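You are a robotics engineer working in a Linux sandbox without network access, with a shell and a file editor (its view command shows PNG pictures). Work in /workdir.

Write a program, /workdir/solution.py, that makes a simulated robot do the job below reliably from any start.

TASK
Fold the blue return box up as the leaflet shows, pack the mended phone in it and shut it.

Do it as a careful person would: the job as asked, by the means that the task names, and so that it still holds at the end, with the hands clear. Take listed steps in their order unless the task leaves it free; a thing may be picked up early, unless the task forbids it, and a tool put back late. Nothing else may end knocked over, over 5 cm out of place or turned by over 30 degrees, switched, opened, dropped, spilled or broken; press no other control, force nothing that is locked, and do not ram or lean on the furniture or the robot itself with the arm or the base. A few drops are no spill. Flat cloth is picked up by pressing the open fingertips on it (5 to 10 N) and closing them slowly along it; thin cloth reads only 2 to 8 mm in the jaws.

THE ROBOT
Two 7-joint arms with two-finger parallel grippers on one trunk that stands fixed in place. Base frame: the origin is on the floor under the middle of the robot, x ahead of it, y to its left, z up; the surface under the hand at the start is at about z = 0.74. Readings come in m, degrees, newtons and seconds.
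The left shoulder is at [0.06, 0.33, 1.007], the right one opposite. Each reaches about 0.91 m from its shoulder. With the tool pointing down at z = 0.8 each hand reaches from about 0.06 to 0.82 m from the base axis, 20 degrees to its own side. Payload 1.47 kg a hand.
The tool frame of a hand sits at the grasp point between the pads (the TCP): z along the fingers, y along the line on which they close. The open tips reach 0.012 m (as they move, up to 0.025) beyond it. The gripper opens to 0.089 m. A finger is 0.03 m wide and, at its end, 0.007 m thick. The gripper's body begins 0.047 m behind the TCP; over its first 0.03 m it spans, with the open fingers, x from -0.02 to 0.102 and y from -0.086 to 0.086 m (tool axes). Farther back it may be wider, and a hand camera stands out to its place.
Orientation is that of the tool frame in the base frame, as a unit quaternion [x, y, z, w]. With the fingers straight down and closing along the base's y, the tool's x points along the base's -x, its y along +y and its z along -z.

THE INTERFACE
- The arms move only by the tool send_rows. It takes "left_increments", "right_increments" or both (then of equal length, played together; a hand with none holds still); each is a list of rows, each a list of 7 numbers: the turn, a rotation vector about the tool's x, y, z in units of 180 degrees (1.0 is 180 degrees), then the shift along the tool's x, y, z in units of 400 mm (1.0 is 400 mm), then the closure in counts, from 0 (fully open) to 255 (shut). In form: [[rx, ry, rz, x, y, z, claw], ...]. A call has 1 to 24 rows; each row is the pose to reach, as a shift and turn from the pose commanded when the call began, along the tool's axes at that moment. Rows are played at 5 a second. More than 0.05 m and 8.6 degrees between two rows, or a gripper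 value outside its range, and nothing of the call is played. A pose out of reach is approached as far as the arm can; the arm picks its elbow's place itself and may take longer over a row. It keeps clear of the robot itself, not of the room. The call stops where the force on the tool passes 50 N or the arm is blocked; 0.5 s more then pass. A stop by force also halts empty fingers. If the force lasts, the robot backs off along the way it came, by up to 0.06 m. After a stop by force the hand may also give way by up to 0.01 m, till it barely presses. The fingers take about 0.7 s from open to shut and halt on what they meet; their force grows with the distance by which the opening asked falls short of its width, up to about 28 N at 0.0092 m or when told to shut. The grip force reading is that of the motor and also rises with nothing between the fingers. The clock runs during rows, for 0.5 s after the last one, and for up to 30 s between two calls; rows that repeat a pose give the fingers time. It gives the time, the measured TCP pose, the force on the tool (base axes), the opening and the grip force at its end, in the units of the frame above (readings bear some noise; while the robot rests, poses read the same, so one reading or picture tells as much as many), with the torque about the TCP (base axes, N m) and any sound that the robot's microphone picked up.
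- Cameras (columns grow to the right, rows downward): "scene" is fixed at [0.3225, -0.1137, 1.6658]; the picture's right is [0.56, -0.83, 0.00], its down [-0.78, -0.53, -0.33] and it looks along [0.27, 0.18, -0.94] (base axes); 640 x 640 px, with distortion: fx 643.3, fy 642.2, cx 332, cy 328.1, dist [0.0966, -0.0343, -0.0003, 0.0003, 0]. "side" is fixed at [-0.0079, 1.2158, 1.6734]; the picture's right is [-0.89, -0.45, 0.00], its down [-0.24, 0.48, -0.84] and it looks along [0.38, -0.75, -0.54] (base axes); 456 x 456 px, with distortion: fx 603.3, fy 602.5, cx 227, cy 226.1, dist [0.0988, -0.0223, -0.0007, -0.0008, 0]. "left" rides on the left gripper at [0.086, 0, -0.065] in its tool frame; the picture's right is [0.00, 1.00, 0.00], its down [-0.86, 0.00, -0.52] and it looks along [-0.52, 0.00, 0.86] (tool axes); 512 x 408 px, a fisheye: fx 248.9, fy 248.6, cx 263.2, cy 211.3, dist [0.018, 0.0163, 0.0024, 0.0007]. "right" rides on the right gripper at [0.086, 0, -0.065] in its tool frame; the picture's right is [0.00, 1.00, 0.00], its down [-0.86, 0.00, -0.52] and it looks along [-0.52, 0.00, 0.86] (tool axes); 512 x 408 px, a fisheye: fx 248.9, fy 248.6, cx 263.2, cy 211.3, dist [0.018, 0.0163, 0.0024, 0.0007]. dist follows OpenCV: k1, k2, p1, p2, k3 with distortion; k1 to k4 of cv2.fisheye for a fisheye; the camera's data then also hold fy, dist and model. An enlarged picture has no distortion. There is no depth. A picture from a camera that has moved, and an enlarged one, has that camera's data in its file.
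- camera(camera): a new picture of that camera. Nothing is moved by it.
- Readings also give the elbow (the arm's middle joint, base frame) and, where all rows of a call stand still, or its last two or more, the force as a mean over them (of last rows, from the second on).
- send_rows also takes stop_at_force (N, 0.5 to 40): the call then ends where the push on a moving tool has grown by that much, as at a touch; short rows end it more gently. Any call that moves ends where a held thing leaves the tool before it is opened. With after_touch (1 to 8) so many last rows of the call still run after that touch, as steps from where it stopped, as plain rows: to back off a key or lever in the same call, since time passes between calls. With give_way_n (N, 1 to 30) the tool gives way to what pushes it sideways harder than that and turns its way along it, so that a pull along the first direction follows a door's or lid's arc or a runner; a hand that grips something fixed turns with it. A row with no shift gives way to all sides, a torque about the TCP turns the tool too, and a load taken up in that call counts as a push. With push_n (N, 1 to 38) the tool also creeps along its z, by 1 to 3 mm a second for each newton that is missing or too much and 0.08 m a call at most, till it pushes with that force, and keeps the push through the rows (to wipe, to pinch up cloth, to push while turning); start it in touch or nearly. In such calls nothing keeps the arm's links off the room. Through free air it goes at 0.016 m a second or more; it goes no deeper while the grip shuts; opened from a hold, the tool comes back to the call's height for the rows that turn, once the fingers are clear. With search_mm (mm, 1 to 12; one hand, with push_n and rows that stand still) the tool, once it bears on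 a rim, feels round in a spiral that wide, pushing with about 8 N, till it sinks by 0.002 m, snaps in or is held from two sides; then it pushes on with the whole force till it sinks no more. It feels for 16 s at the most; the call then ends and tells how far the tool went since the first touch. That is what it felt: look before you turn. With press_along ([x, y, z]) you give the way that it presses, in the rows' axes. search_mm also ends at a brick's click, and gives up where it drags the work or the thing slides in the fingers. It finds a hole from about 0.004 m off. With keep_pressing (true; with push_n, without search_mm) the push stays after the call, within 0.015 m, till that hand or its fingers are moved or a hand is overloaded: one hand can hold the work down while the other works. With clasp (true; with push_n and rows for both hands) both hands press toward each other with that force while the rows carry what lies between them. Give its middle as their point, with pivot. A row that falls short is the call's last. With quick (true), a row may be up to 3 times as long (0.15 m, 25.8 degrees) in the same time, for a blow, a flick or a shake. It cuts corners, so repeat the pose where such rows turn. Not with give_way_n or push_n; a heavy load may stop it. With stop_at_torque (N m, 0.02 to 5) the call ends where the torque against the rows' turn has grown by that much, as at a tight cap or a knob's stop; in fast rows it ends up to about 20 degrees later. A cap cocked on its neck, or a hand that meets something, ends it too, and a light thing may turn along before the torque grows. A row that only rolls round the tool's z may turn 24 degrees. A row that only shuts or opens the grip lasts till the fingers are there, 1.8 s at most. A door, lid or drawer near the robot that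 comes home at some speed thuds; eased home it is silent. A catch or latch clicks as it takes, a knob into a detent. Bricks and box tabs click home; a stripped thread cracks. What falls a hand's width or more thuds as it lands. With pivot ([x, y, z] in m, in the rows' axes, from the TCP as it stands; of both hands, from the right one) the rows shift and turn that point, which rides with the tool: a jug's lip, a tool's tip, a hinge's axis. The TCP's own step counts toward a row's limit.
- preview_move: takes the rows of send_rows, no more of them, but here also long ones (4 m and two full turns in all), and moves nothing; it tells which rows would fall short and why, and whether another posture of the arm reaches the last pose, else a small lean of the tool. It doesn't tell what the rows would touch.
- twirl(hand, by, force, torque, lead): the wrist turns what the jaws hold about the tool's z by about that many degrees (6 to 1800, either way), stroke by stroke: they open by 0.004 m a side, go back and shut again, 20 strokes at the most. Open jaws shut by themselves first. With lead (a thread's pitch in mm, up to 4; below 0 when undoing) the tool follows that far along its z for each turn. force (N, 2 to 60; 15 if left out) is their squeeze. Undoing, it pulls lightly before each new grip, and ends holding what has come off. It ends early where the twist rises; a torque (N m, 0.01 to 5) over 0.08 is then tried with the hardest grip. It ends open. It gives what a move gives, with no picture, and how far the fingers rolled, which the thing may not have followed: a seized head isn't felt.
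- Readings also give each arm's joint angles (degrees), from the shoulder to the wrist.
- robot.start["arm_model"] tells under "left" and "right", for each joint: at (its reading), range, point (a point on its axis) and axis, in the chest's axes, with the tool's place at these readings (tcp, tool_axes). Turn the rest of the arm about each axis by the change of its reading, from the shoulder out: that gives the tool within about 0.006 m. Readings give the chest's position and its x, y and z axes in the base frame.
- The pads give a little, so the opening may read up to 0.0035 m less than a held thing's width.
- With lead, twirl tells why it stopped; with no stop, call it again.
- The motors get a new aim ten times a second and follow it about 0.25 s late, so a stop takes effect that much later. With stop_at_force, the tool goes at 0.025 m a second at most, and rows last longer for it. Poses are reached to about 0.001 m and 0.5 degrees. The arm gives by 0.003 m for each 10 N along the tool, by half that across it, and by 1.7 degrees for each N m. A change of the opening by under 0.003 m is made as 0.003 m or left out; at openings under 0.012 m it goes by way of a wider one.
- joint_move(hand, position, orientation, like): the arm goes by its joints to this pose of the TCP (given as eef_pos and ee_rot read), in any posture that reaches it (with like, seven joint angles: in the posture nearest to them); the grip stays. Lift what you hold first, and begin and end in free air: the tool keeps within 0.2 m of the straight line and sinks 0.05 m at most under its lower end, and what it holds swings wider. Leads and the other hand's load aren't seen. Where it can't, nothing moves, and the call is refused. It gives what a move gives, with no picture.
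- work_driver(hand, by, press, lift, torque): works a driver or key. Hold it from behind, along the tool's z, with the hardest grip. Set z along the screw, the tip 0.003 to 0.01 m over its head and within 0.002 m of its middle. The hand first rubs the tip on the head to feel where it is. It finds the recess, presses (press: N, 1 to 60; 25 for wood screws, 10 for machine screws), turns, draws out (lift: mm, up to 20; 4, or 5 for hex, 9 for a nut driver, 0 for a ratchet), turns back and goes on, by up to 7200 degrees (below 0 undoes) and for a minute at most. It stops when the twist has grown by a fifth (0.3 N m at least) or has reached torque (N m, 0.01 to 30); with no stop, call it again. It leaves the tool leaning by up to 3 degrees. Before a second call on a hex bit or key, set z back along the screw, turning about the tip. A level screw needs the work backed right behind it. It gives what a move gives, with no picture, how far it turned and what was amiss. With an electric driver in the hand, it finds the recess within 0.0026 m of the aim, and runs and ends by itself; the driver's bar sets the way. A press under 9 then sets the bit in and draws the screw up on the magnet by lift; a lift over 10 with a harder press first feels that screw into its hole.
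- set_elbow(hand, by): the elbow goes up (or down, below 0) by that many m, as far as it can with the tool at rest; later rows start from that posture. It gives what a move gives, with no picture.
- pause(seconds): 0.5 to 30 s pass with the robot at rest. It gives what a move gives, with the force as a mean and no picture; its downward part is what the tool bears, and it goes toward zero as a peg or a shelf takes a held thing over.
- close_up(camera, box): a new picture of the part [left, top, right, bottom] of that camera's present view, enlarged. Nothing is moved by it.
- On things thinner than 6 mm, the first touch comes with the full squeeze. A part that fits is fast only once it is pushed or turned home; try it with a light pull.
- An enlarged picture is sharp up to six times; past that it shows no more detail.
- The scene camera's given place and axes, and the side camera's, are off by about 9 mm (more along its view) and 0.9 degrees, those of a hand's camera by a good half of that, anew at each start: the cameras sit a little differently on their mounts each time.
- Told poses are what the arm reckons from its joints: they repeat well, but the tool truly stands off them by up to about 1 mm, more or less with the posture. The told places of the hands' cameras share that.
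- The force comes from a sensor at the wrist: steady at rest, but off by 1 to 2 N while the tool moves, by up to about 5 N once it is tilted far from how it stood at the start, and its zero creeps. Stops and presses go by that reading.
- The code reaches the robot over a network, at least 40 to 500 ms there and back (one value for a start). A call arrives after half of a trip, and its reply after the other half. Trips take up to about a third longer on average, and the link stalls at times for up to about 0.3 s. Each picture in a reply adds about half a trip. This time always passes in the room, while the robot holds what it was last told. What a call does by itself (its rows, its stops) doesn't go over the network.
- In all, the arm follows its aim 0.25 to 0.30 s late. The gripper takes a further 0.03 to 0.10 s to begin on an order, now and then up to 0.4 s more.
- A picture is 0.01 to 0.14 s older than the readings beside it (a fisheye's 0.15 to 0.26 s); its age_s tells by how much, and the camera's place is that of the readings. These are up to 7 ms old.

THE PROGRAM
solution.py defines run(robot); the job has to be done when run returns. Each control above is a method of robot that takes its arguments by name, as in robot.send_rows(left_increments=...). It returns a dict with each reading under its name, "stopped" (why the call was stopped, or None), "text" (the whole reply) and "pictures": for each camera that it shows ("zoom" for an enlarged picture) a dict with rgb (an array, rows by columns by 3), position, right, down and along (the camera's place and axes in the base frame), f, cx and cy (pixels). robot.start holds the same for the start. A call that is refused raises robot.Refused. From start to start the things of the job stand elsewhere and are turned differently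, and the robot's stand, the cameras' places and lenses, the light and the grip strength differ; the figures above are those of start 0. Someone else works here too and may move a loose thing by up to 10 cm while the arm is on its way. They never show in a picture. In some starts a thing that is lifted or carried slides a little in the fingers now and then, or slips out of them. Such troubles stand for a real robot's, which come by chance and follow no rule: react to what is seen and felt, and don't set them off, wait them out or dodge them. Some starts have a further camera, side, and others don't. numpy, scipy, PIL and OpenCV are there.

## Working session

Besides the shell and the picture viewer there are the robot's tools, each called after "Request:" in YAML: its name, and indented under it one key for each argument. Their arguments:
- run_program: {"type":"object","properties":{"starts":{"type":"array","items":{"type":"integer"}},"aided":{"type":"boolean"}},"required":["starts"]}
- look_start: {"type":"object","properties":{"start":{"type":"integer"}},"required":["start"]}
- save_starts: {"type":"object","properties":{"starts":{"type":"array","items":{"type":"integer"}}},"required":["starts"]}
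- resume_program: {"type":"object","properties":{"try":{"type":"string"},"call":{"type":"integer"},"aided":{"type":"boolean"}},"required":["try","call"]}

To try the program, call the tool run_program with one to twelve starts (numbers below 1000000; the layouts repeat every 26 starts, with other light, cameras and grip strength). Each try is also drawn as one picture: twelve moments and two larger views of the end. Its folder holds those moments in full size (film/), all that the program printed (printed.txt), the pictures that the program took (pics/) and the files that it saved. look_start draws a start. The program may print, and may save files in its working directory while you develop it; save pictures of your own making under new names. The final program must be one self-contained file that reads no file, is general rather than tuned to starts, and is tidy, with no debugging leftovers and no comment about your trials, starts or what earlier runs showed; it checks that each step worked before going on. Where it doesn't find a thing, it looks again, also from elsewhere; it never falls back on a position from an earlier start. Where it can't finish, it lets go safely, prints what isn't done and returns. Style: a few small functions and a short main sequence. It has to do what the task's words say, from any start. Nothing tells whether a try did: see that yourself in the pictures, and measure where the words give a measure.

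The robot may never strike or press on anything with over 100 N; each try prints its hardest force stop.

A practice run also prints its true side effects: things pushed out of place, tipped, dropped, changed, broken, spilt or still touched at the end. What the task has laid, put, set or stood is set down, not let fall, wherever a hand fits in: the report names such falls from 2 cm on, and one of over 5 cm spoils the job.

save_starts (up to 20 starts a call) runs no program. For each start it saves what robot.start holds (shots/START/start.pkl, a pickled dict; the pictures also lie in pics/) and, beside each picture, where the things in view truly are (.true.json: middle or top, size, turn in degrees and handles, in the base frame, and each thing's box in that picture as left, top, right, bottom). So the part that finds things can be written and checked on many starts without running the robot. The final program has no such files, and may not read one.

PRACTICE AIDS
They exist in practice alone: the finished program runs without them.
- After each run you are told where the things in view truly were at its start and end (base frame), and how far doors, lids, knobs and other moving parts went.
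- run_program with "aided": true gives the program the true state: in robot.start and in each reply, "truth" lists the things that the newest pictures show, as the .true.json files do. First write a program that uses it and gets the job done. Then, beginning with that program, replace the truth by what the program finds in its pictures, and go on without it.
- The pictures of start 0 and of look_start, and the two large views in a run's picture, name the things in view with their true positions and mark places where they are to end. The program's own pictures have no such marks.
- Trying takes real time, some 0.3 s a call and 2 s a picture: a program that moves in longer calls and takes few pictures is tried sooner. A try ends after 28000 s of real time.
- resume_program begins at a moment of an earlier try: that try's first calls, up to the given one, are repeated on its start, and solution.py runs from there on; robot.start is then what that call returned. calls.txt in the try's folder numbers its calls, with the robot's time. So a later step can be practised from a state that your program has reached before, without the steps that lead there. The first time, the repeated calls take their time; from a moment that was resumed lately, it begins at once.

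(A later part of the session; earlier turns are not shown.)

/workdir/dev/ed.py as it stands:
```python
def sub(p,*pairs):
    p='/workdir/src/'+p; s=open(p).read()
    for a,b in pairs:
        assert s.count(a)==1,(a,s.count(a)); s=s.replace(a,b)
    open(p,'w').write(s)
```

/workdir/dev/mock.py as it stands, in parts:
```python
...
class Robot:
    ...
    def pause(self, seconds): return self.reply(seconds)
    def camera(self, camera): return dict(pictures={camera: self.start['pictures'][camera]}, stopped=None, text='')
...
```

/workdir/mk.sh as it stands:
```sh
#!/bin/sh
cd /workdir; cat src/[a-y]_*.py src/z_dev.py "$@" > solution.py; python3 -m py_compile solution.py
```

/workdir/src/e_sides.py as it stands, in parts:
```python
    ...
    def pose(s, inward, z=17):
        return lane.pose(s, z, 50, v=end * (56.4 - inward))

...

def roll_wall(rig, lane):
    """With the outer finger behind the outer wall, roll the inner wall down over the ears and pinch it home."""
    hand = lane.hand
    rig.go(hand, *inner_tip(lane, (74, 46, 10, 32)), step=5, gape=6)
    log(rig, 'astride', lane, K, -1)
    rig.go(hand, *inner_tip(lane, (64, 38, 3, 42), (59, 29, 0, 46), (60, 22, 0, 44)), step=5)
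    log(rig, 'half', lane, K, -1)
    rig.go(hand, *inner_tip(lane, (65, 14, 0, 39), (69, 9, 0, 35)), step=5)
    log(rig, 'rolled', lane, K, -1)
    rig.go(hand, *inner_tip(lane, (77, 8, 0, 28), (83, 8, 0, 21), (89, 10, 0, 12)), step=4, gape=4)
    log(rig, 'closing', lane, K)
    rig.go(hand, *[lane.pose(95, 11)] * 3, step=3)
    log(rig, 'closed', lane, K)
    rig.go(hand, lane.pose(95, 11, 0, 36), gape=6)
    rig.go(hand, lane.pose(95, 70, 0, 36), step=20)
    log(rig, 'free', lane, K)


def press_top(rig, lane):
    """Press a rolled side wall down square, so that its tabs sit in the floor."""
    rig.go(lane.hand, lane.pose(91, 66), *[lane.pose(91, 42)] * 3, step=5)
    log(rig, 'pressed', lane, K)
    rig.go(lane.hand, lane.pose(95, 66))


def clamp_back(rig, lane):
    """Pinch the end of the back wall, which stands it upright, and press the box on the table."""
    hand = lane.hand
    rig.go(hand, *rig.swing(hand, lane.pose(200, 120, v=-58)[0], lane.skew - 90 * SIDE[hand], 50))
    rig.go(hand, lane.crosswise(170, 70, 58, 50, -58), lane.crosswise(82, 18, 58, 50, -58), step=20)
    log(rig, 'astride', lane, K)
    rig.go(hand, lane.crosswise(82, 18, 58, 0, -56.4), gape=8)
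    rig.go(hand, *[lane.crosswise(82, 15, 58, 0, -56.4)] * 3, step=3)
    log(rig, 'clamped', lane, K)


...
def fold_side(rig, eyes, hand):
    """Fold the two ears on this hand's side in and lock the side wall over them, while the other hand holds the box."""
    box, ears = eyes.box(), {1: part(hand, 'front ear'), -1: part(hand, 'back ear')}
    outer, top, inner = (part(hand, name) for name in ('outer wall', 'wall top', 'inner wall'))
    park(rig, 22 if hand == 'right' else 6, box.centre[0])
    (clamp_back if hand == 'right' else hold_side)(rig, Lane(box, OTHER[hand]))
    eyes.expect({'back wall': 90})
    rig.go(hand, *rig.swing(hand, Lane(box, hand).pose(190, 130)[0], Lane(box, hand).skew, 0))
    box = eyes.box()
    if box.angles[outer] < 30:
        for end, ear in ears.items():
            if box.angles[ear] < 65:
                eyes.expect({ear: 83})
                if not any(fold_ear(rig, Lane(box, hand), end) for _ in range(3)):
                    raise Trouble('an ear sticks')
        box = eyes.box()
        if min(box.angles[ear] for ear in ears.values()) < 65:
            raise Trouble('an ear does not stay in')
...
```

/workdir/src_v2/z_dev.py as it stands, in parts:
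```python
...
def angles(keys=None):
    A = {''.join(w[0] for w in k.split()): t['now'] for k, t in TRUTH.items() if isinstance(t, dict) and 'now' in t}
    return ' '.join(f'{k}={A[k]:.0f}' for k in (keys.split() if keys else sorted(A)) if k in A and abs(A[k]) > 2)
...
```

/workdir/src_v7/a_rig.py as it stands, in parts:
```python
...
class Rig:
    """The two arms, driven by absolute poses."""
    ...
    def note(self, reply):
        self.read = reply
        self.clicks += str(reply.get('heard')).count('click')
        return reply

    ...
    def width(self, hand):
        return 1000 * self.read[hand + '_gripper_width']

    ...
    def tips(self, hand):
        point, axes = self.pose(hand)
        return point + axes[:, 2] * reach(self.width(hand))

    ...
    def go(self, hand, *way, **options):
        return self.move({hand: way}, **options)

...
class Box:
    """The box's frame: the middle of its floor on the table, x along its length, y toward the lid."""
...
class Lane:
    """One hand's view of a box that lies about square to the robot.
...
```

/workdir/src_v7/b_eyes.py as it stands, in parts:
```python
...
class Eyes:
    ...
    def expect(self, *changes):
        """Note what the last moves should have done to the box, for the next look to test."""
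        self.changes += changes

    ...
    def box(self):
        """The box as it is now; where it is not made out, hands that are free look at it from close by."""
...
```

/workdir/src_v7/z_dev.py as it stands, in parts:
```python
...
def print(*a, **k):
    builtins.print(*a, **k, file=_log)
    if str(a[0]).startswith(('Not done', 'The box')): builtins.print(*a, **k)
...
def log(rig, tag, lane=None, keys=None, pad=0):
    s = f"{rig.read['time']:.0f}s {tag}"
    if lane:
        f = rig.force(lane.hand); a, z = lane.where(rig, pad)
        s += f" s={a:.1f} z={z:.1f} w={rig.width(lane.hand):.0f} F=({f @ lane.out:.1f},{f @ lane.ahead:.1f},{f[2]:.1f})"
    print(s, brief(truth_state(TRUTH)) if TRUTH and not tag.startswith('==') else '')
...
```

```bash
cd /workdir && cat runs/116_start2020/log.txt | cut -c1-200
```

```text
[474.4  65.2 740. ] -0.25917764325203385 [474.4  65.2   0.1]
463s begin s=210.0 z=18.1 w=0 F=(0.1,0.3,0.6) [472,67,90] bw=90 l=-18 lfe=82 lbe=82 low=11 lwt=10 liw=16 rfe=-28
466s rising s=98.1 z=63.1 w=0 F=(2.1,1.0,2.8) [472,67,90] bw=90 l=-18 lfe=88 lbe=89 low=83 lwt=19 liw=25 rfe=-28
469s peak s=90.7 z=53.9 w=0 F=(8.5,-4.3,18.6) [472,67,90] bw=90 l=-18 lfe=92 lbe=93 low=91 lwt=54 liw=18 rfe=-28
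472s corner s=85.0 z=49.1 w=0 F=(7.3,-2.5,20.1) [472,67,90] bw=90 l=-18 lfe=95 lbe=96 low=91 lwt=94 liw=18 rfe=-28
477s open s=79.2 z=48.2 w=54 F=(-0.6,0.6,3.5) [471,66,89] bw=90 l=-18 lfe=87 lbe=88 low=75 lwt=85 liw=27 rfe=-28
478s astride s=74.3 z=46.4 w=32 F=(0.4,-0.7,1.7) [472,66,90] bw=90 l=-18 lfe=88 lbe=89 low=79 lwt=83 liw=30 rfe=-28
481s half s=60.1 z=22.5 w=44 F=(-1.6,0.2,1.0) [472,66,90] fw=86 bw=90 l=-18 lfe=89 lbe=89 low=88 lwt=97 liw=35 rfe=-28
483s rolled s=69.1 z=9.3 w=34 F=(-2.0,0.6,0.7) [472,66,90] fw=86 bw=90 l=-18 lfe=90 lbe=89 low=88 lwt=98 liw=54 rfe=-28
486s closing s=94.9 z=9.8 w=14 F=(-1.5,0.3,-0.4) [471,63,90] fw=86 bw=90 l=-18 lfe=89 lbe=90 low=89 lwt=71 liw=103 rfe=-28
492s closed s=95.1 z=10.3 w=9 F=(0.4,0.8,-1.7) [471,65,90] fw=86 bw=90 l=-18 lfe=90 lbe=90 low=90 lwt=70 liw=110 rfe=-28
496s free s=95.0 z=70.4 w=36 F=(-0.1,0.1,0.3) [471,65,90] fw=86 bw=90 l=-18 lfe=90 lbe=90 low=90 lwt=76 liw=103 rfe=-28
  HEARD 'click, click'
498s pressed s=89.5 z=50.5 w=0 F=(2.6,-4.3,14.5) [471,65,90] fw=86 bw=90 l=-18 lfe=90 lbe=90 low=90 lwt=88 liw=93 rfe=-28
499s end s=95.1 z=65.4 w=0 F=(-0.0,0.4,0.4) [471,65,90] fw=86 bw=90 l=-18 lfe=90 lbe=90 low=89 lwt=87 liw=92 rfe=-28
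```

```bash
cd /workdir && cat > dev/x2.py <<'E'

def run(robot):
    rig = Rig(robot)
    print('at start', rig.read['right_ft_force'], rig.read['left_ft_force'], rig.tips('right'), rig.width('right'), rig.read.get('heard'))
    log(rig, 'now', Lane(Box(474.4, 65.2, 89.74), 'right'), K)
    rig.note(robot.pause(seconds=0.5)); log(rig, 'now', Lane(Box(474.4, 65.2, 89.74), 'right'), K)
    for c in ('right', 'scene', 'left'):
        with suppress(Exception): robot.camera(camera=c)
E
./mk.sh dev/x2.py
```

```text
(no output)
```

Request:
resume_program:
  try: "115_start2020"
  call: 313
  aided: true

```text
start 2020: the program ran to its end; ended at 496 s after 4 calls; force stops 0; side effects: return box back is still touched; return box right back ear is still touched; return box left roll is still touched; picture: runs/117_start2020/film.png
truly, at the start (base frame, m): blue return box middle [0.489, -0.018, 0.741], turned 134.0 degrees; mended phone middle [0.581, -0.238, 0.748], turned 122.0 degrees; blue return box inside top [0.486, -0.021, 0.743], turned 134.0 degrees; blue return box left lid wing middle [0.444, -0.205, 0.741], turned to 0.0 degrees (shut 90.0, open 0.0); blue return box left back ear middle [0.514, -0.159, 0.741], turned to 0.0 degrees (shut 90.0, open 0.0); blue return box tuck flap middle [0.319, -0.18, 0.741], turned to -0.0 degrees (shut 90.0, open 0.0); blue return box right front ear middle [0.464, 0.123, 0.741], turned to -0.0 degrees (shut 90.0, open 0.0); blue return box lid middle [0.373, -0.128, 0.741], turned to -0.0 degrees (shut 90.0, open 0.0); blue return box right outer wall middle [0.404, 0.07, 0.741], turned to 0.0 degrees (shut 90.0, open 0.0); blue return box right wall top middle [0.385, 0.09, 0.741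], turned to 0.0 degrees (shut 90.0, open 0.0); blue return box right inner wall middle [0.367, 0.11, 0.741], turned to 0.0 degrees (shut 90.0, open 0.0); blue return box front wall middle [0.547, 0.037, 0.741], turned to 0.0 degrees (shut 90.0, open 0.0); blue return box right back ear middle [0.349, 0.013, 0.741], turned to 0.0 degrees (shut 90.0, open 0.0); blue return box back wall middle [0.43, -0.074, 0.741], turned to -0.0 degrees (shut 90.0, open 0.0); blue return box left inner wall middle [0.611, -0.146, 0.741], turned to 0.0 degrees (shut 90.0, open 0.0); blue return box left wall top middle [0.592, -0.127, 0.741], turned to 0.0 degrees (shut 90.0, open 0.0)
truly, at the end (base frame, m): blue return box middle [0.471, 0.065, 0.741], turned 90.0 degrees; mended phone middle [0.429, -0.296, 0.748], turned 90.0 degrees; blue return box inside top [0.467, 0.065, 0.743], turned 90.0 degrees; blue return box right back ear middle [0.415, 0.185, 0.764], turned to -0.0 degrees (shut 90.0, open 0.0); blue return box left wall top middle [0.471, -0.029, 0.789], turned to 93.9 degrees (shut 90.0, open 0.0); blue return box left inner wall middle [0.471, -0.026, 0.765], turned to 86.6 degrees (shut 90.0, open 0.0); blue return box left outer wall middle [0.471, -0.033, 0.766], turned to 90.5 degrees (shut 90.0, open 0.0); blue return box left back ear middle [0.439, -0.029, 0.764], turned to 90.0 degrees (shut 90.0, open 0.0); blue return box left front ear middle [0.504, -0.03, 0.765], turned to 90.1 degrees (shut 90.0, open 0.0); blue return box right outer wall middle [0.472, 0.188, 0.742], turned to 0.7 degrees (shut 90.0, open 0.0); blue return box left lid wing middle [0.397, -0.038, 0.843], turned to 0.0 degrees (shut 90.0, open 0.0); blue return box right lid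 wing middle [0.398, 0.17, 0.843], turned to 0.1 degrees (shut 90.0, open 0.0); blue return box right wall top middle [0.472, 0.215, 0.742], turned to 0.3 degrees (shut 90.0, open 0.0); blue return box back wall middle [0.415, 0.066, 0.766], turned to 89.7 degrees (shut 90.0, open 0.0); blue return box right inner wall middle [0.472, 0.242, 0.743], turned to -0.0 degrees (shut 90.0, open 0.0); blue return box lid middle [0.398, 0.066, 0.842], turned to -17.7 degrees (shut 90.0, open 0.0)
truly, parts that move: blue return box left lid wing turns from 90 (shut) to 0 (open) degrees: 0 at the start, 0 to 0 on the way, 0 at the end; blue return box left back ear turns from 90 (shut) to 0 (open) degrees: 0 at the start, 0 to 90.9 on the way, 90 at the end; blue return box tuck flap turns from 90 (shut) to 0 (open) degrees: -0 at the start, -0 to -0 on the way, -0 at the end; blue return box right front ear turns from 90 (shut) to 0 (open) degrees: -0 at the start, -28.4 to -0 on the way, -28.4 at the end; blue return box lid turns from 90 (shut) to 0 (open) degrees: -0 at the start, -17.7 to -0 on the way, -17.7 at the end; blue return box right outer wall turns from 90 (shut) to 0 (open) degrees: 0 at the start, 0 to 0.7 on the way, 0.7 at the end; blue return box right wall top turns from 90 (shut) to 0 (open) degrees: 0 at the start, 0 to 0.3 on the way, 0.3 at the end; blue return box right inner wall turns from 90 (shut) to 0 (open) degrees: 0 at the start, 0 to 0 on the way, -0 at the end
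```

```bash
cd /workdir && cat runs/117_start2020/log.txt | cut -c1-200
```

```text
  HEARD 'click, click'
at start [-6.6, -3.4, 18.5] [-0.3, -0.8, 7.4] [461.9 -23.9 789.3] 0.0 click, click
494s now s=89.2 z=49.3 w=0 F=(3.4,-6.6,18.5) [471,65,90] bw=90 l=-18 lfe=90 lbe=90 low=90 lwt=94 liw=87
495s now s=89.1 z=49.3 w=0 F=(3.2,-6.6,18.6) [471,65,90] bw=90 l=-18 lfe=90 lbe=90 low=90 lwt=94 liw=87
```

```bash
cd /workdir && ls runs/115_start2022/pics | grep scene.png | tr '\n' ' '; python3 - <<'E'
from PIL import Image
d='/workdir/runs/115_start2020/pics/'
W=Image.new('RGB',(1500,1000))
W.paste(Image.open(d+'348_scene.png').crop((220,280,380,440)).resize((500,500),Image.BICUBIC),(0,0))
W.paste(Image.open(d+'349_left.png').crop((370,70,500,200)).resize((500,500),Image.BICUBIC),(500,0))
W.paste(Image.open(d+'350_right.png').crop((30,70,160,200)).resize((500,500),Image.BICUBIC),(1000,0))
W.paste(Image.open(d+'371_scene.png').crop((220,280,380,440)).resize((500,500),Image.BICUBIC),(0,500))
W.paste(Image.open(d+'372_left.png').crop((370,70,500,200)).resize((500,500),Image.BICUBIC),(500,500))
W.paste(Image.open(d+'373_right.png').crop((30,70,160,200)).resize((500,500),Image.BICUBIC),(1000,500))
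W=W.point(lambda v:min(255,int(255*(v/200)**0.75)))
W.save('/workdir/dev/v.png')
E
```

```text
000_scene.png 005_scene.png 007_scene.png 050_scene.png 052_scene.png 058_scene.png 065_scene.png 082_scene.png 086_scene.png 092_scene.png 097_scene.png 107_scene.png 112_scene.png 123_scene.png 128_scene.png 137_scene.png 145_scene.png 164_scene.png 178_scene.png 196_scene.png 207_scene.png 215_scene.png 234_scene.png 249_scene.png 261_scene.png 274_scene.png 286_scene.png 311_scene.png 321_scene.png 334_scene.png 347_scene.png 371_scene.png 391_scene.png 411_scene.png 433_scene.png 447_scene.png 451_scene.png 455_scene.png 461_scene.png 467_scene.png 475_scene.png 485_scene.png 489_scene.png 502_scene.png 519_scene.png 
```

View /workdir/dev/v.png

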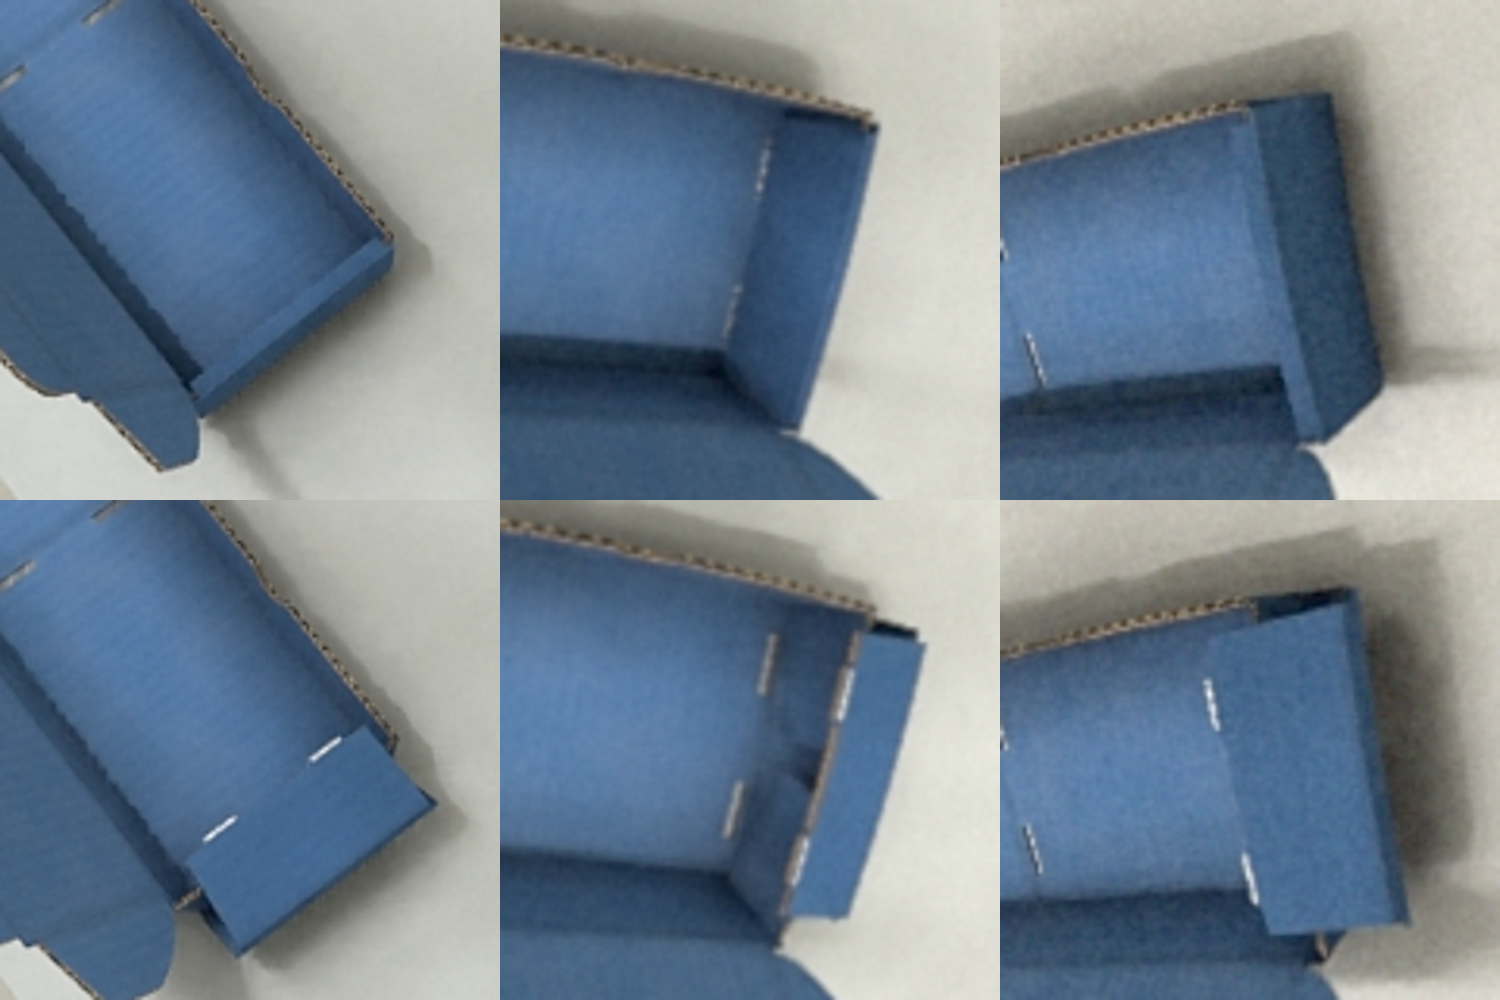

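```bash
cd /workdir && python3 - <<'E'
from PIL import Image
W=Image.new('RGB',(1500,500))
for i,(r,n) in enumerate((('2020',349),('2022',312),('2007',0))):
    d=f'/workdir/runs/115_start{r}/pics/'
    if n==0: continue
    im=Image.open(d+f'{n}_left.png'); W.paste(im.crop((370,70,500,200) if i==0 else (340,40,500,200)).resize((500,500),Image.BICUBIC),(500*i,0))
W.paste(Image.open('/workdir/runs/115_start2022/pics/312_left.png').resize((500,400)),(1000,0))
W=W.point(lambda v:min(255,int(255*(v/200)**0.75)))
W.save('/workdir/dev/v.png')
E
cat runs/115_start2020/pics/349_left.json | head -30; sed -n 300,332p runs/115_start2020/calls.txt | tr '\n' ';'; echo; sed -n 262,300p runs/115_start2022/calls.txt | tr '\n' ';'
```

```text
{"position": [0.5376, 0.2303, 1.0591], "right": [0.0013, -1.0, 0.0037], "down": [-0.8534, 0.0008, 0.5213], "along": [-0.5213, -0.0038, -0.8533], "f": 248.9, "cx": 263.2, "cy": 211.3, "fy": 248.6, "dist": [0.018, 0.0163, 0.0024, 0.0007], "model": "fisheye", "age_s": 0.259}300 460.2 s camera;301 462.3 s send_rows;302 466.0 s send_rows;303 468.7 s send_rows;304 471.9 s send_rows;305 476.0 s send_rows;306 477.6 s send_rows;307 480.2 s send_rows;308 482.3 s send_rows;309 485.2 s send_rows;310 486.8 s send_rows;311 488.9 s send_rows;312 490.3 s send_rows;313 492.8 s send_rows;314 493.9 s send_rows;315 496.8 s send_rows;316 498.4 s send_rows;317 499.7 s send_rows;318 502.2 s send_rows;319 505.4 s send_rows;320 506.6 s pause;321 506.8 s camera;322 507.1 s camera;323 507.4 s camera;324 508.8 s joint_move;325 509.9 s joint_move;326 513.0 s send_rows;327 516.5 s send_rows;328 520.1 s send_rows;329 521.6 s send_rows;330 524.0 s send_rows;331 525.1 s pause;332 525.3 s camera;
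262 382.0 s send_rows;263 385.7 s send_rows;264 388.4 s send_rows;265 391.4 s send_rows;266 395.5 s send_rows;267 397.7 s send_rows;268 400.6 s send_rows;269 402.6 s send_rows;270 405.2 s send_rows;271 406.7 s send_rows;272 408.8 s send_rows;273 410.8 s send_rows;274 413.3 s send_rows;275 414.3 s send_rows;276 417.0 s send_rows;277 418.5 s send_rows;278 419.7 s send_rows;279 422.0 s send_rows;280 425.0 s send_rows;281 426.1 s pause;282 426.2 s camera;283 426.4 s camera;284 426.6 s camera;285 427.9 s joint_move;286 429.1 s joint_move;287 431.9 s send_rows;288 433.6 s send_rows;289 436.5 s send_rows;290 437.8 s send_rows;291 438.9 s pause;292 439.0 s camera;293 439.2 s camera;294 439.4 s camera;295 442.3 s send_rows;296 446.5 s send_rows;297 452.1 s pause;298 455.6 s send_rows;299 458.1 s send_rows;300 461.9 s send_rows;
```

View /workdir/dev/v.png

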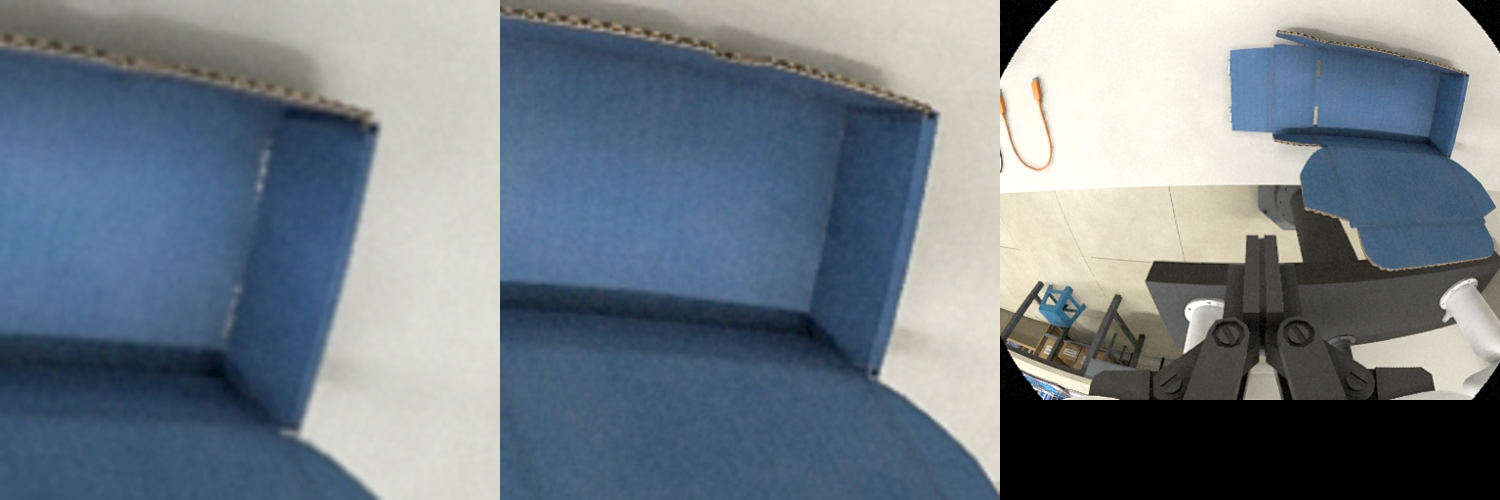

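```bash
cd /workdir && cat > /tmp/e.py <<'E'
exec(open('dev/ed.py').read())
src=open('src/e_sides.py').read()
old=src[src.index("    rig.go(hand, *[lane.pose(95, 11)] * 3, step=3)"):src.index('def clamp_back')]
new='''

def seat_wall(rig, lane):
    """Pinch the double wall, ease off so that its tabs drop over their slots, and press them in from the top."""
    hand = lane.hand
    rig.go(hand, *[lane.pose(95, 11)] * 3, step=3)
    log(rig, 'closed', lane, K)
    rig.go(hand, *[lane.pose(96.5, 11, 0, 13)] * 2, *[lane.pose(96.5, 7, 0, 13)] * 2, step=3)
    log(rig, 'eased', lane, K)
    rig.go(hand, lane.pose(96, 9, 0, 36), gape=6)
    rig.go(hand, lane.pose(95, 70, 0, 36), step=20)
    log(rig, 'free', lane, K)
    rig.go(hand, lane.pose(91, 66), *[lane.pose(91, 42)] * 3, step=5)
    log(rig, 'pressed', lane, K)
    rig.go(hand, lane.pose(95, 66))


'''
sub('e_sides.py',(old,new),
("roll the inner wall down over the ears and pinch it home.","roll the inner wall down over the ears."),
("""    eyes.expect({'back wall': 90})
""","""    eyes.expect({'back wall': 90})
    if box.angles[outer] > 30:
        eyes.expect({outer: 51, top: 50, inner: 62})      # a wall that is not locked may spring open now
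"""),
("""        roll_wall(rig, lane)
    press_top(rig, lane)
""","""        roll_wall(rig, lane)
    else:
        rig.go(hand, lane.pose(95, 75, 0, 36), lane.pose(95, 11, 0, 36), step=15)
    seat_wall(rig, lane)
"""))
E
python3 /tmp/e.py; sed -n '/^def roll_wall/,/^def clamp_back/p;/^def fold_side/,$p' src/e_sides.py; grep -n "LOOK\|closing\|rolled\|pressed" runs/114_start208/log.txt | sed -n 12,30p | cut -c1-150; awk '$4!="camera"' runs/114_start208/calls.txt | awk '$2>360 && $2<420 {printf "%s:%s:%s ", $1,$2,substr($4,1,2)}'
```

```text
def roll_wall(rig, lane):
    """With the outer finger behind the outer wall, roll the inner wall down over the ears."""
    hand = lane.hand
    rig.go(hand, *inner_tip(lane, (74, 46, 10, 32)), step=5, gape=6)
    log(rig, 'astride', lane, K, -1)
    rig.go(hand, *inner_tip(lane, (64, 38, 3, 42), (59, 29, 0, 46), (60, 22, 0, 44)), step=5)
    log(rig, 'half', lane, K, -1)
    rig.go(hand, *inner_tip(lane, (65, 14, 0, 39), (69, 9, 0, 35)), step=5)
    log(rig, 'rolled', lane, K, -1)
    rig.go(hand, *inner_tip(lane, (77, 8, 0, 28), (83, 8, 0, 21), (89, 10, 0, 12)), step=4, gape=4)
    log(rig, 'closing', lane, K)


def seat_wall(rig, lane):
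    """Pinch the double wall, ease off so that its tabs drop over their slots, and press them in from the top."""
    hand = lane.hand
    rig.go(hand, *[lane.pose(95, 11)] * 3, step=3)
    log(rig, 'closed', lane, K)
    rig.go(hand, *[lane.pose(96.5, 11, 0, 13)] * 2, *[lane.pose(96.5, 7, 0, 13)] * 2, step=3)
    log(rig, 'eased', lane, K)
    rig.go(hand, lane.pose(96, 9, 0, 36), gape=6)
    rig.go(hand, lane.pose(95, 70, 0, 36), step=20)
    log(rig, 'free', lane, K)
    rig.go(hand, lane.pose(91, 66), *[lane.pose(91, 42)] * 3, step=5)
    log(rig, 'pressed', lane, K)
    rig.go(hand, lane.pose(95, 66))


def clamp_back(rig, lane):
def fold_side(rig, eyes, hand):
    """Fold the two ears on this hand's side in and lock the side wall over them, while the other hand holds the box."""
    box, ears = eyes.box(), {1: part(hand, 'front ear'), -1: part(hand, 'back ear')}
    outer, top, inner = (part(hand, name) for name in ('outer wall', 'wall top', 'inner wall'))
    park(rig, 22 if hand == 'right' else 6, box.centre[0])
    (clamp_back if hand == 'right' else hold_side)(rig, Lane(box, OTHER[hand]))
    eyes.expect({'back wall': 90})
    if box.angles[outer] > 30:
        eyes.expect({outer: 51, top: 50, inner: 62})      # a wall that is not locked may spring open now
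    rig.go(hand, *rig.swing(hand, Lane(box, hand).pose(190, 130)[0], Lane(box, hand).skew, 0))
    box = eyes.box()
    if box.angles[outer] < 30:
        for end, ear in ears.items():
            if box.angles[ear] < 65:
                eyes.expect({ear: 83})
                if not any(fold_ear(rig, Lane(box, hand), end) for _ in range(3)):
                    raise Trouble('an ear sticks')
        box = eyes.box()
        if min(box.angles[ear] for ear in ears.values()) < 65:
            raise Trouble('an ear does not stay in')
        if box.height((200 * SIDE[hand], 0)) < 22:
            path = (2, 10, 9), (6.5, 20, 13), (14, 30, 22), (25, 40, 32), (37, 50, 35), (49, 60, 35), (62, 70, 32)
            raise_edge(rig, Lane(box, hand), 201.5, 5, path)
            eyes.expect({outer: 10, top: 9, inner: 20})
            box = eyes.box()
        if box.height((200 * SIDE[hand], 0)) < 22:
            raise Trouble('the side wall slipped off the finger')
    lane = Lane(box, hand, -12)
    eyes.expect({outer: 90, top: 90, inner: 90}, {ear: 90 for ear in ears.values()})
    if box.angles[outer] < 83:
        (catch_wall if box.angles[outer] > 30 else stand_wall)(rig, lane)
        roll_wall(rig, lane)
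    else:
        rig.go(hand, lane.pose(95, 75, 0, 36), lane.pose(95, 11, 0, 36), step=15)
    seat_wall(rig, lane)
37:229s LOOK26 0.75 [518,18,3] fw=87 bw=14 lfe=-16 rfe=-17 | err (0.9,-1.5,0.3) 
40:242s LOOK27 0.68 [517,18,3] fw=85 bw=14 lfe=-16 rfe=-16 | err (0.5,-1.4,0.2) 
43:252s LOOK28 0.46 [518,18,3] fw=84 bw=81 l=10 lfe=-15 rfe=-14 | err (0.6,-1.1,0.2) 
49:290s LOOK29 0.74 [517,14,3] fw=85 bw=78 l=-20 lfe=-16 rfe=-17 | err (1.1,-1.9,0.0) 
52:314s LOOK30 0.65 [523,61,90] fw=87 bw=76 l=-21 lfe=-15 rfe=-15 | err (1.3,-1.5,-0.4) 
56:331s LOOK31 0.61 [526,64,89] fw=88 bw=90 l=-21 lfe=-15 rfe=-15 | err (1.6,-0.3,-0.6) 
61:364s LOOK32 0.70 [527,64,89] fw=83 bw=89 l=-20 lfe=77 lbe=83 rfe=-15 | err (1.9,-0.3,-0.5) 
67:382s LOOK33 0.64 [527,65,89] fw=83 bw=90 l=-21 lfe=78 lbe=83 low=10 lwt=11 liw=17 rfe=-15 | err (1.3,-1.1,-0.5) lwt=11/22 liw=17/6
74:403s rolled s=69.7 z=8.7 w=34 F=(-1.8,-0.2,1.8) [525,64,89] fw=86 bw=90 l=-21 lfe=90 lbe=90 low=90 lwt=99 liw=52 rfe=-15
75:406s closing s=95.3 z=9.6 w=15 F=(-1.2,-0.4,-1.1) [525,63,90] fw=86 bw=90 l=-21 lfe=89 lbe=90 low=89 lwt=73 liw=99 rfe=-15
79:414s pressed s=90.0 z=49.7 w=0 F=(2.5,-5.2,14.2) [526,65,90] fw=86 bw=90 l=-21 lfe=90 lbe=90 low=90 lwt=88 liw=92 rfe=-15
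80:428s LOOK34 0.64 [528,63,90] fw=88 bw=89 l=-20 lfe=90 lbe=90 low=88 lwt=93 liw=90 rfe=-16 | err (2.8,-1.7,-0.2) lwt=93/88
83:440s LOOK35 0.65 [528,61,89] fw=88 bw=89 l=-20 lfe=90 lbe=90 low=91 lwt=93 liw=90 rfe=-14 | err (1.2,-2.8,-0.6) lwt=93/88
88:473s LOOK36 0.69 [528,63,89] fw=88 bw=89 l=-20 lfe=90 lbe=90 low=90 lwt=93 liw=90 rfe=85 rbe=83 | err (1.4,-1.5,-0.6) lwt=93/88
95:492s LOOK37 0.73 [529,61,90] fw=88 bw=89 l=-20 lfe=90 lbe=90 low=90 lwt=93 liw=90 rfe=85 rbe=83 row=12 rwt=10 riw=17 | err (1.6,-1.8,-0.5) lwt=93/8
102:514s rolled s=69.2 z=10.4 w=35 F=(-0.7,0.6,2.9) [526,65,90] fw=88 bw=90 l=-21 lfe=90 lbe=90 low=90 lwt=88 liw=93 rfe=90 rbe=90 row=90 rwt=99 riw=4
103:516s closing s=96.0 z=9.8 w=16 F=(-0.5,0.7,-0.4) [526,65,90] fw=88 bw=90 l=-21 lfe=90 lbe=90 low=90 lwt=88 liw=93 rfe=89 rbe=89 row=89 rwt=74 riw=
107:523s pressed s=90.4 z=49.1 w=0 F=(0.7,-3.8,13.8) [527,64,90] fw=88 bw=90 l=-21 lfe=90 lbe=90 low=90 lwt=88 liw=92 rfe=90 rbe=90 row=90 rwt=90 riw=
108:535s LOOK38 0.61 [532,62,89] fw=93 bw=87 l=-18 lfe=90 lbe=90 low=89 lwt=93 liw=90 rfe=90 rbe=90 row=88 rwt=90 riw=89 | err (5.6,-2.3,-0.6) lwt=93/
245:363.1:se 246:364.2:pa 250:367.4:se 251:368.5:se 252:370.1:se 253:372.0:se 254:373.2:se 255:374.4:se 256:378.5:se 257:380.9:se 258:382.0:pa 262:384.3:se 263:388.0:se 264:390.6:se 265:393.7:se 266:397.7:se 267:399.1:se 268:401.2:se 269:403.1:se 270:406.4:se 271:407.8:se 272:410.4:se 273:411.7:se 274:414.1:se 275:415.1:se 276:418.8:se 
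```

```bash
cd /workdir && ls && wc -l src/*.py final_v2.py && cat src/e_sides.py
```

```text
__pycache__
dev
final_v1.py
final_v2.py
mk.sh
pics
runs
shots
solution.py
src
src_v1
src_v2
src_v3
src_v4
src_v5
src_v6
src_v7
start0
   251 src/a_rig.py
   106 src/b_blank.py
   265 src/b_eyes.py
   110 src/c_place.py
   150 src/d_fold.py
   141 src/e_sides.py
   136 src/f_pack.py
    57 src/y_main.py
    69 src/z_dev.py
  1185 final_v2.py
  2470 total


def fold_ear(rig, lane, end):
    """Sweep an ear in by its far end, well past square, and tell whether it went all the way.

    end is +1 for the front wall's ear and -1 for the back wall's."""
    def pose(s, inward, z=17):
        return lane.pose(s, z, 50, v=end * (56.4 - inward))

    back = -66 if end > 0 else -48
    way_in = (134, -28), (139, -10), (136, 7), (127, 21), (114, 31), (101, 37), (85, 39), (76, 37), (70, 36)
    way_out = (76, 37, 15), (85, 38, 13), (101, 36, 11), (113, 32, 10), (130, 30, 12), (160, 30, 65)
    rig.go(lane.hand, pose(165, back, 65), pose(150, back, 25), pose(134, back), step=25)
    rig.go(lane.hand, *[pose(*p) for p in way_in], step=10)
    log(rig, 'ear', lane, K)
    home = lane.where(rig)[0] < 76
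    if home:
        rig.note(rig.robot.pause(seconds=5))
    rig.go(lane.hand, *[pose(*p) for p in way_out], step=12)
    log(rig, 'off', lane, K)
    return home


def inner_tip(lane, *stages):
    """Poses for the inner pad's tip at these (s, z, lean, opening)."""
    return [lane.pose(*stage, -1) for stage in stages]


def stand_wall(rig, lane):
    """Stand the outer wall up, bend its top over by pressing close to the fold, and get astride of it."""
    hand = lane.hand
    rig.go(hand, lane.pose(225, 100, 35), lane.pose(225, 30, 35), lane.pose(210, 18, 35), step=25)
    rig.go(hand, *[lane.pose(s, z, 35) for s, z in ((187, 9), (178, 22), (156, 39), (130, 55), (113, 61), (98, 62))], step=12)
    log(rig, 'rising', lane, K, -1)
    along = rig.aim[hand][1][:, 2]
    rig.go(hand, *[rig.aim[hand]] * 10, push_n=20, along=along, keep_pressing=True)
    log(rig, 'peak', lane, K, -1)
    s, z = lane.where(rig)
    rig.go(hand, *inner_tip(lane, (s, z, 20, 0), *[(s - 2, z - 2, 5, 0)] * 5), swing=4, push_n=20, along=along)
    log(rig, 'corner', lane, K, -1)
    rig.bear(hand)
    rig.go(hand, *inner_tip(lane, (84, 49, 0, 0), (82, 50, -8, 8), (80, 51, -8, 32), (78, 50, -4, 54), (77, 49, 12, 54)), step=4, gape=5)
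    log(rig, 'open', lane, K, -1)
    rig.bear(hand)


def catch_wall(rig, lane):
    """Get astride of a side wall that is already curled, and stand it up."""
    rig.go(lane.hand, *inner_tip(lane, (175, 120, 50, 46), (150, 76, 52, 46)), step=25)
    for stage in ((125, 62, 52, 46), (112, 57, 45, 46), (98, 58, 34, 44), (86, 55, 22, 42)):
        rig.go(lane.hand, *inner_tip(lane, stage), step=8)
        log(rig, 'catch', lane, K, -1)


def roll_wall(rig, lane):
    """With the outer finger behind the outer wall, roll the inner wall down over the ears."""
    hand = lane.hand
    rig.go(hand, *inner_tip(lane, (74, 46, 10, 32)), step=5, gape=6)
    log(rig, 'astride', lane, K, -1)
    rig.go(hand, *inner_tip(lane, (64, 38, 3, 42), (59, 29, 0, 46), (60, 22, 0, 44)), step=5)
    log(rig, 'half', lane, K, -1)
    rig.go(hand, *inner_tip(lane, (65, 14, 0, 39), (69, 9, 0, 35)), step=5)
    log(rig, 'rolled', lane, K, -1)
    rig.go(hand, *inner_tip(lane, (77, 8, 0, 28), (83, 8, 0, 21), (89, 10, 0, 12)), step=4, gape=4)
    log(rig, 'closing', lane, K)


def seat_wall(rig, lane):
    """Pinch the double wall, ease off so that its tabs drop over their slots, and press them in from the top."""
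    hand = lane.hand
    rig.go(hand, *[lane.pose(95, 11)] * 3, step=3)
    log(rig, 'closed', lane, K)
    rig.go(hand, *[lane.pose(96.5, 11, 0, 13)] * 2, *[lane.pose(96.5, 7, 0, 13)] * 2, step=3)
    log(rig, 'eased', lane, K)
    rig.go(hand, lane.pose(96, 9, 0, 36), gape=6)
    rig.go(hand, lane.pose(95, 70, 0, 36), step=20)
    log(rig, 'free', lane, K)
    rig.go(hand, lane.pose(91, 66), *[lane.pose(91, 42)] * 3, step=5)
    log(rig, 'pressed', lane, K)
    rig.go(hand, lane.pose(95, 66))


def clamp_back(rig, lane):
    """Pinch the end of the back wall, which stands it upright, and press the box on the table."""
    hand = lane.hand
    rig.go(hand, *rig.swing(hand, lane.pose(200, 120, v=-58)[0], lane.skew - 90 * SIDE[hand], 50))
    rig.go(hand, lane.crosswise(170, 70, 58, 50, -58), lane.crosswise(82, 18, 58, 50, -58), step=20)
    log(rig, 'astride', lane, K)
    rig.go(hand, lane.crosswise(82, 18, 58, 0, -56.4), gape=8)
    rig.go(hand, *[lane.crosswise(82, 15, 58, 0, -56.4)] * 3, step=3)
    log(rig, 'clamped', lane, K)


def hold_side(rig, lane):
    """Pinch a finished side wall and press it on the table."""
    rig.go(lane.hand, *rig.swing(lane.hand, lane.pose(95, 85)[0], lane.skew, 36))
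    rig.go(lane.hand, lane.pose(95, 24, 0, 36), step=20)
    rig.go(lane.hand, lane.pose(95, 24), *[lane.pose(95, 20)] * 3, gape=10)
    log(rig, 'holds', lane, K)


def part(hand, name):
    """The name of the panel that lies on this hand's side while the lid is toward the robot."""
    return f'{OTHER[hand]} {name}'


def fold_side(rig, eyes, hand):
    """Fold the two ears on this hand's side in and lock the side wall over them, while the other hand holds the box."""
    box, ears = eyes.box(), {1: part(hand, 'front ear'), -1: part(hand, 'back ear')}
    outer, top, inner = (part(hand, name) for name in ('outer wall', 'wall top', 'inner wall'))
    park(rig, 22 if hand == 'right' else 6, box.centre[0])
    (clamp_back if hand == 'right' else hold_side)(rig, Lane(box, OTHER[hand]))
    eyes.expect({'back wall': 90})
    if box.angles[outer] > 30:
        eyes.expect({outer: 51, top: 50, inner: 62})      # a wall that is not locked may spring open now
    rig.go(hand, *rig.swing(hand, Lane(box, hand).pose(190, 130)[0], Lane(box, hand).skew, 0))
    box = eyes.box()
    if box.angles[outer] < 30:
        for end, ear in ears.items():
            if box.angles[ear] < 65:
                eyes.expect({ear: 83})
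                if not any(fold_ear(rig, Lane(box, hand), end) for _ in range(3)):
                    raise Trouble('an ear sticks')
        box = eyes.box()
        if min(box.angles[ear] for ear in ears.values()) < 65:
            raise Trouble('an ear does not stay in')
        if box.height((200 * SIDE[hand], 0)) < 22:
            path = (2, 10, 9), (6.5, 20, 13), (14, 30, 22), (25, 40, 32), (37, 50, 35), (49, 60, 35), (62, 70, 32)
            raise_edge(rig, Lane(box, hand), 201.5, 5, path)
            eyes.expect({outer: 10, top: 9, inner: 20})
            box = eyes.box()
        if box.height((200 * SIDE[hand], 0)) < 22:
            raise Trouble('the side wall slipped off the finger')
    lane = Lane(box, hand, -12)
    eyes.expect({outer: 90, top: 90, inner: 90}, {ear: 90 for ear in ears.values()})
    if box.angles[outer] < 83:
        (catch_wall if box.angles[outer] > 30 else stand_wall)(rig, lane)
        roll_wall(rig, lane)
    else:
        rig.go(hand, lane.pose(95, 75, 0, 36), lane.pose(95, 11, 0, 36), step=15)
    seat_wall(rig, lane)
```

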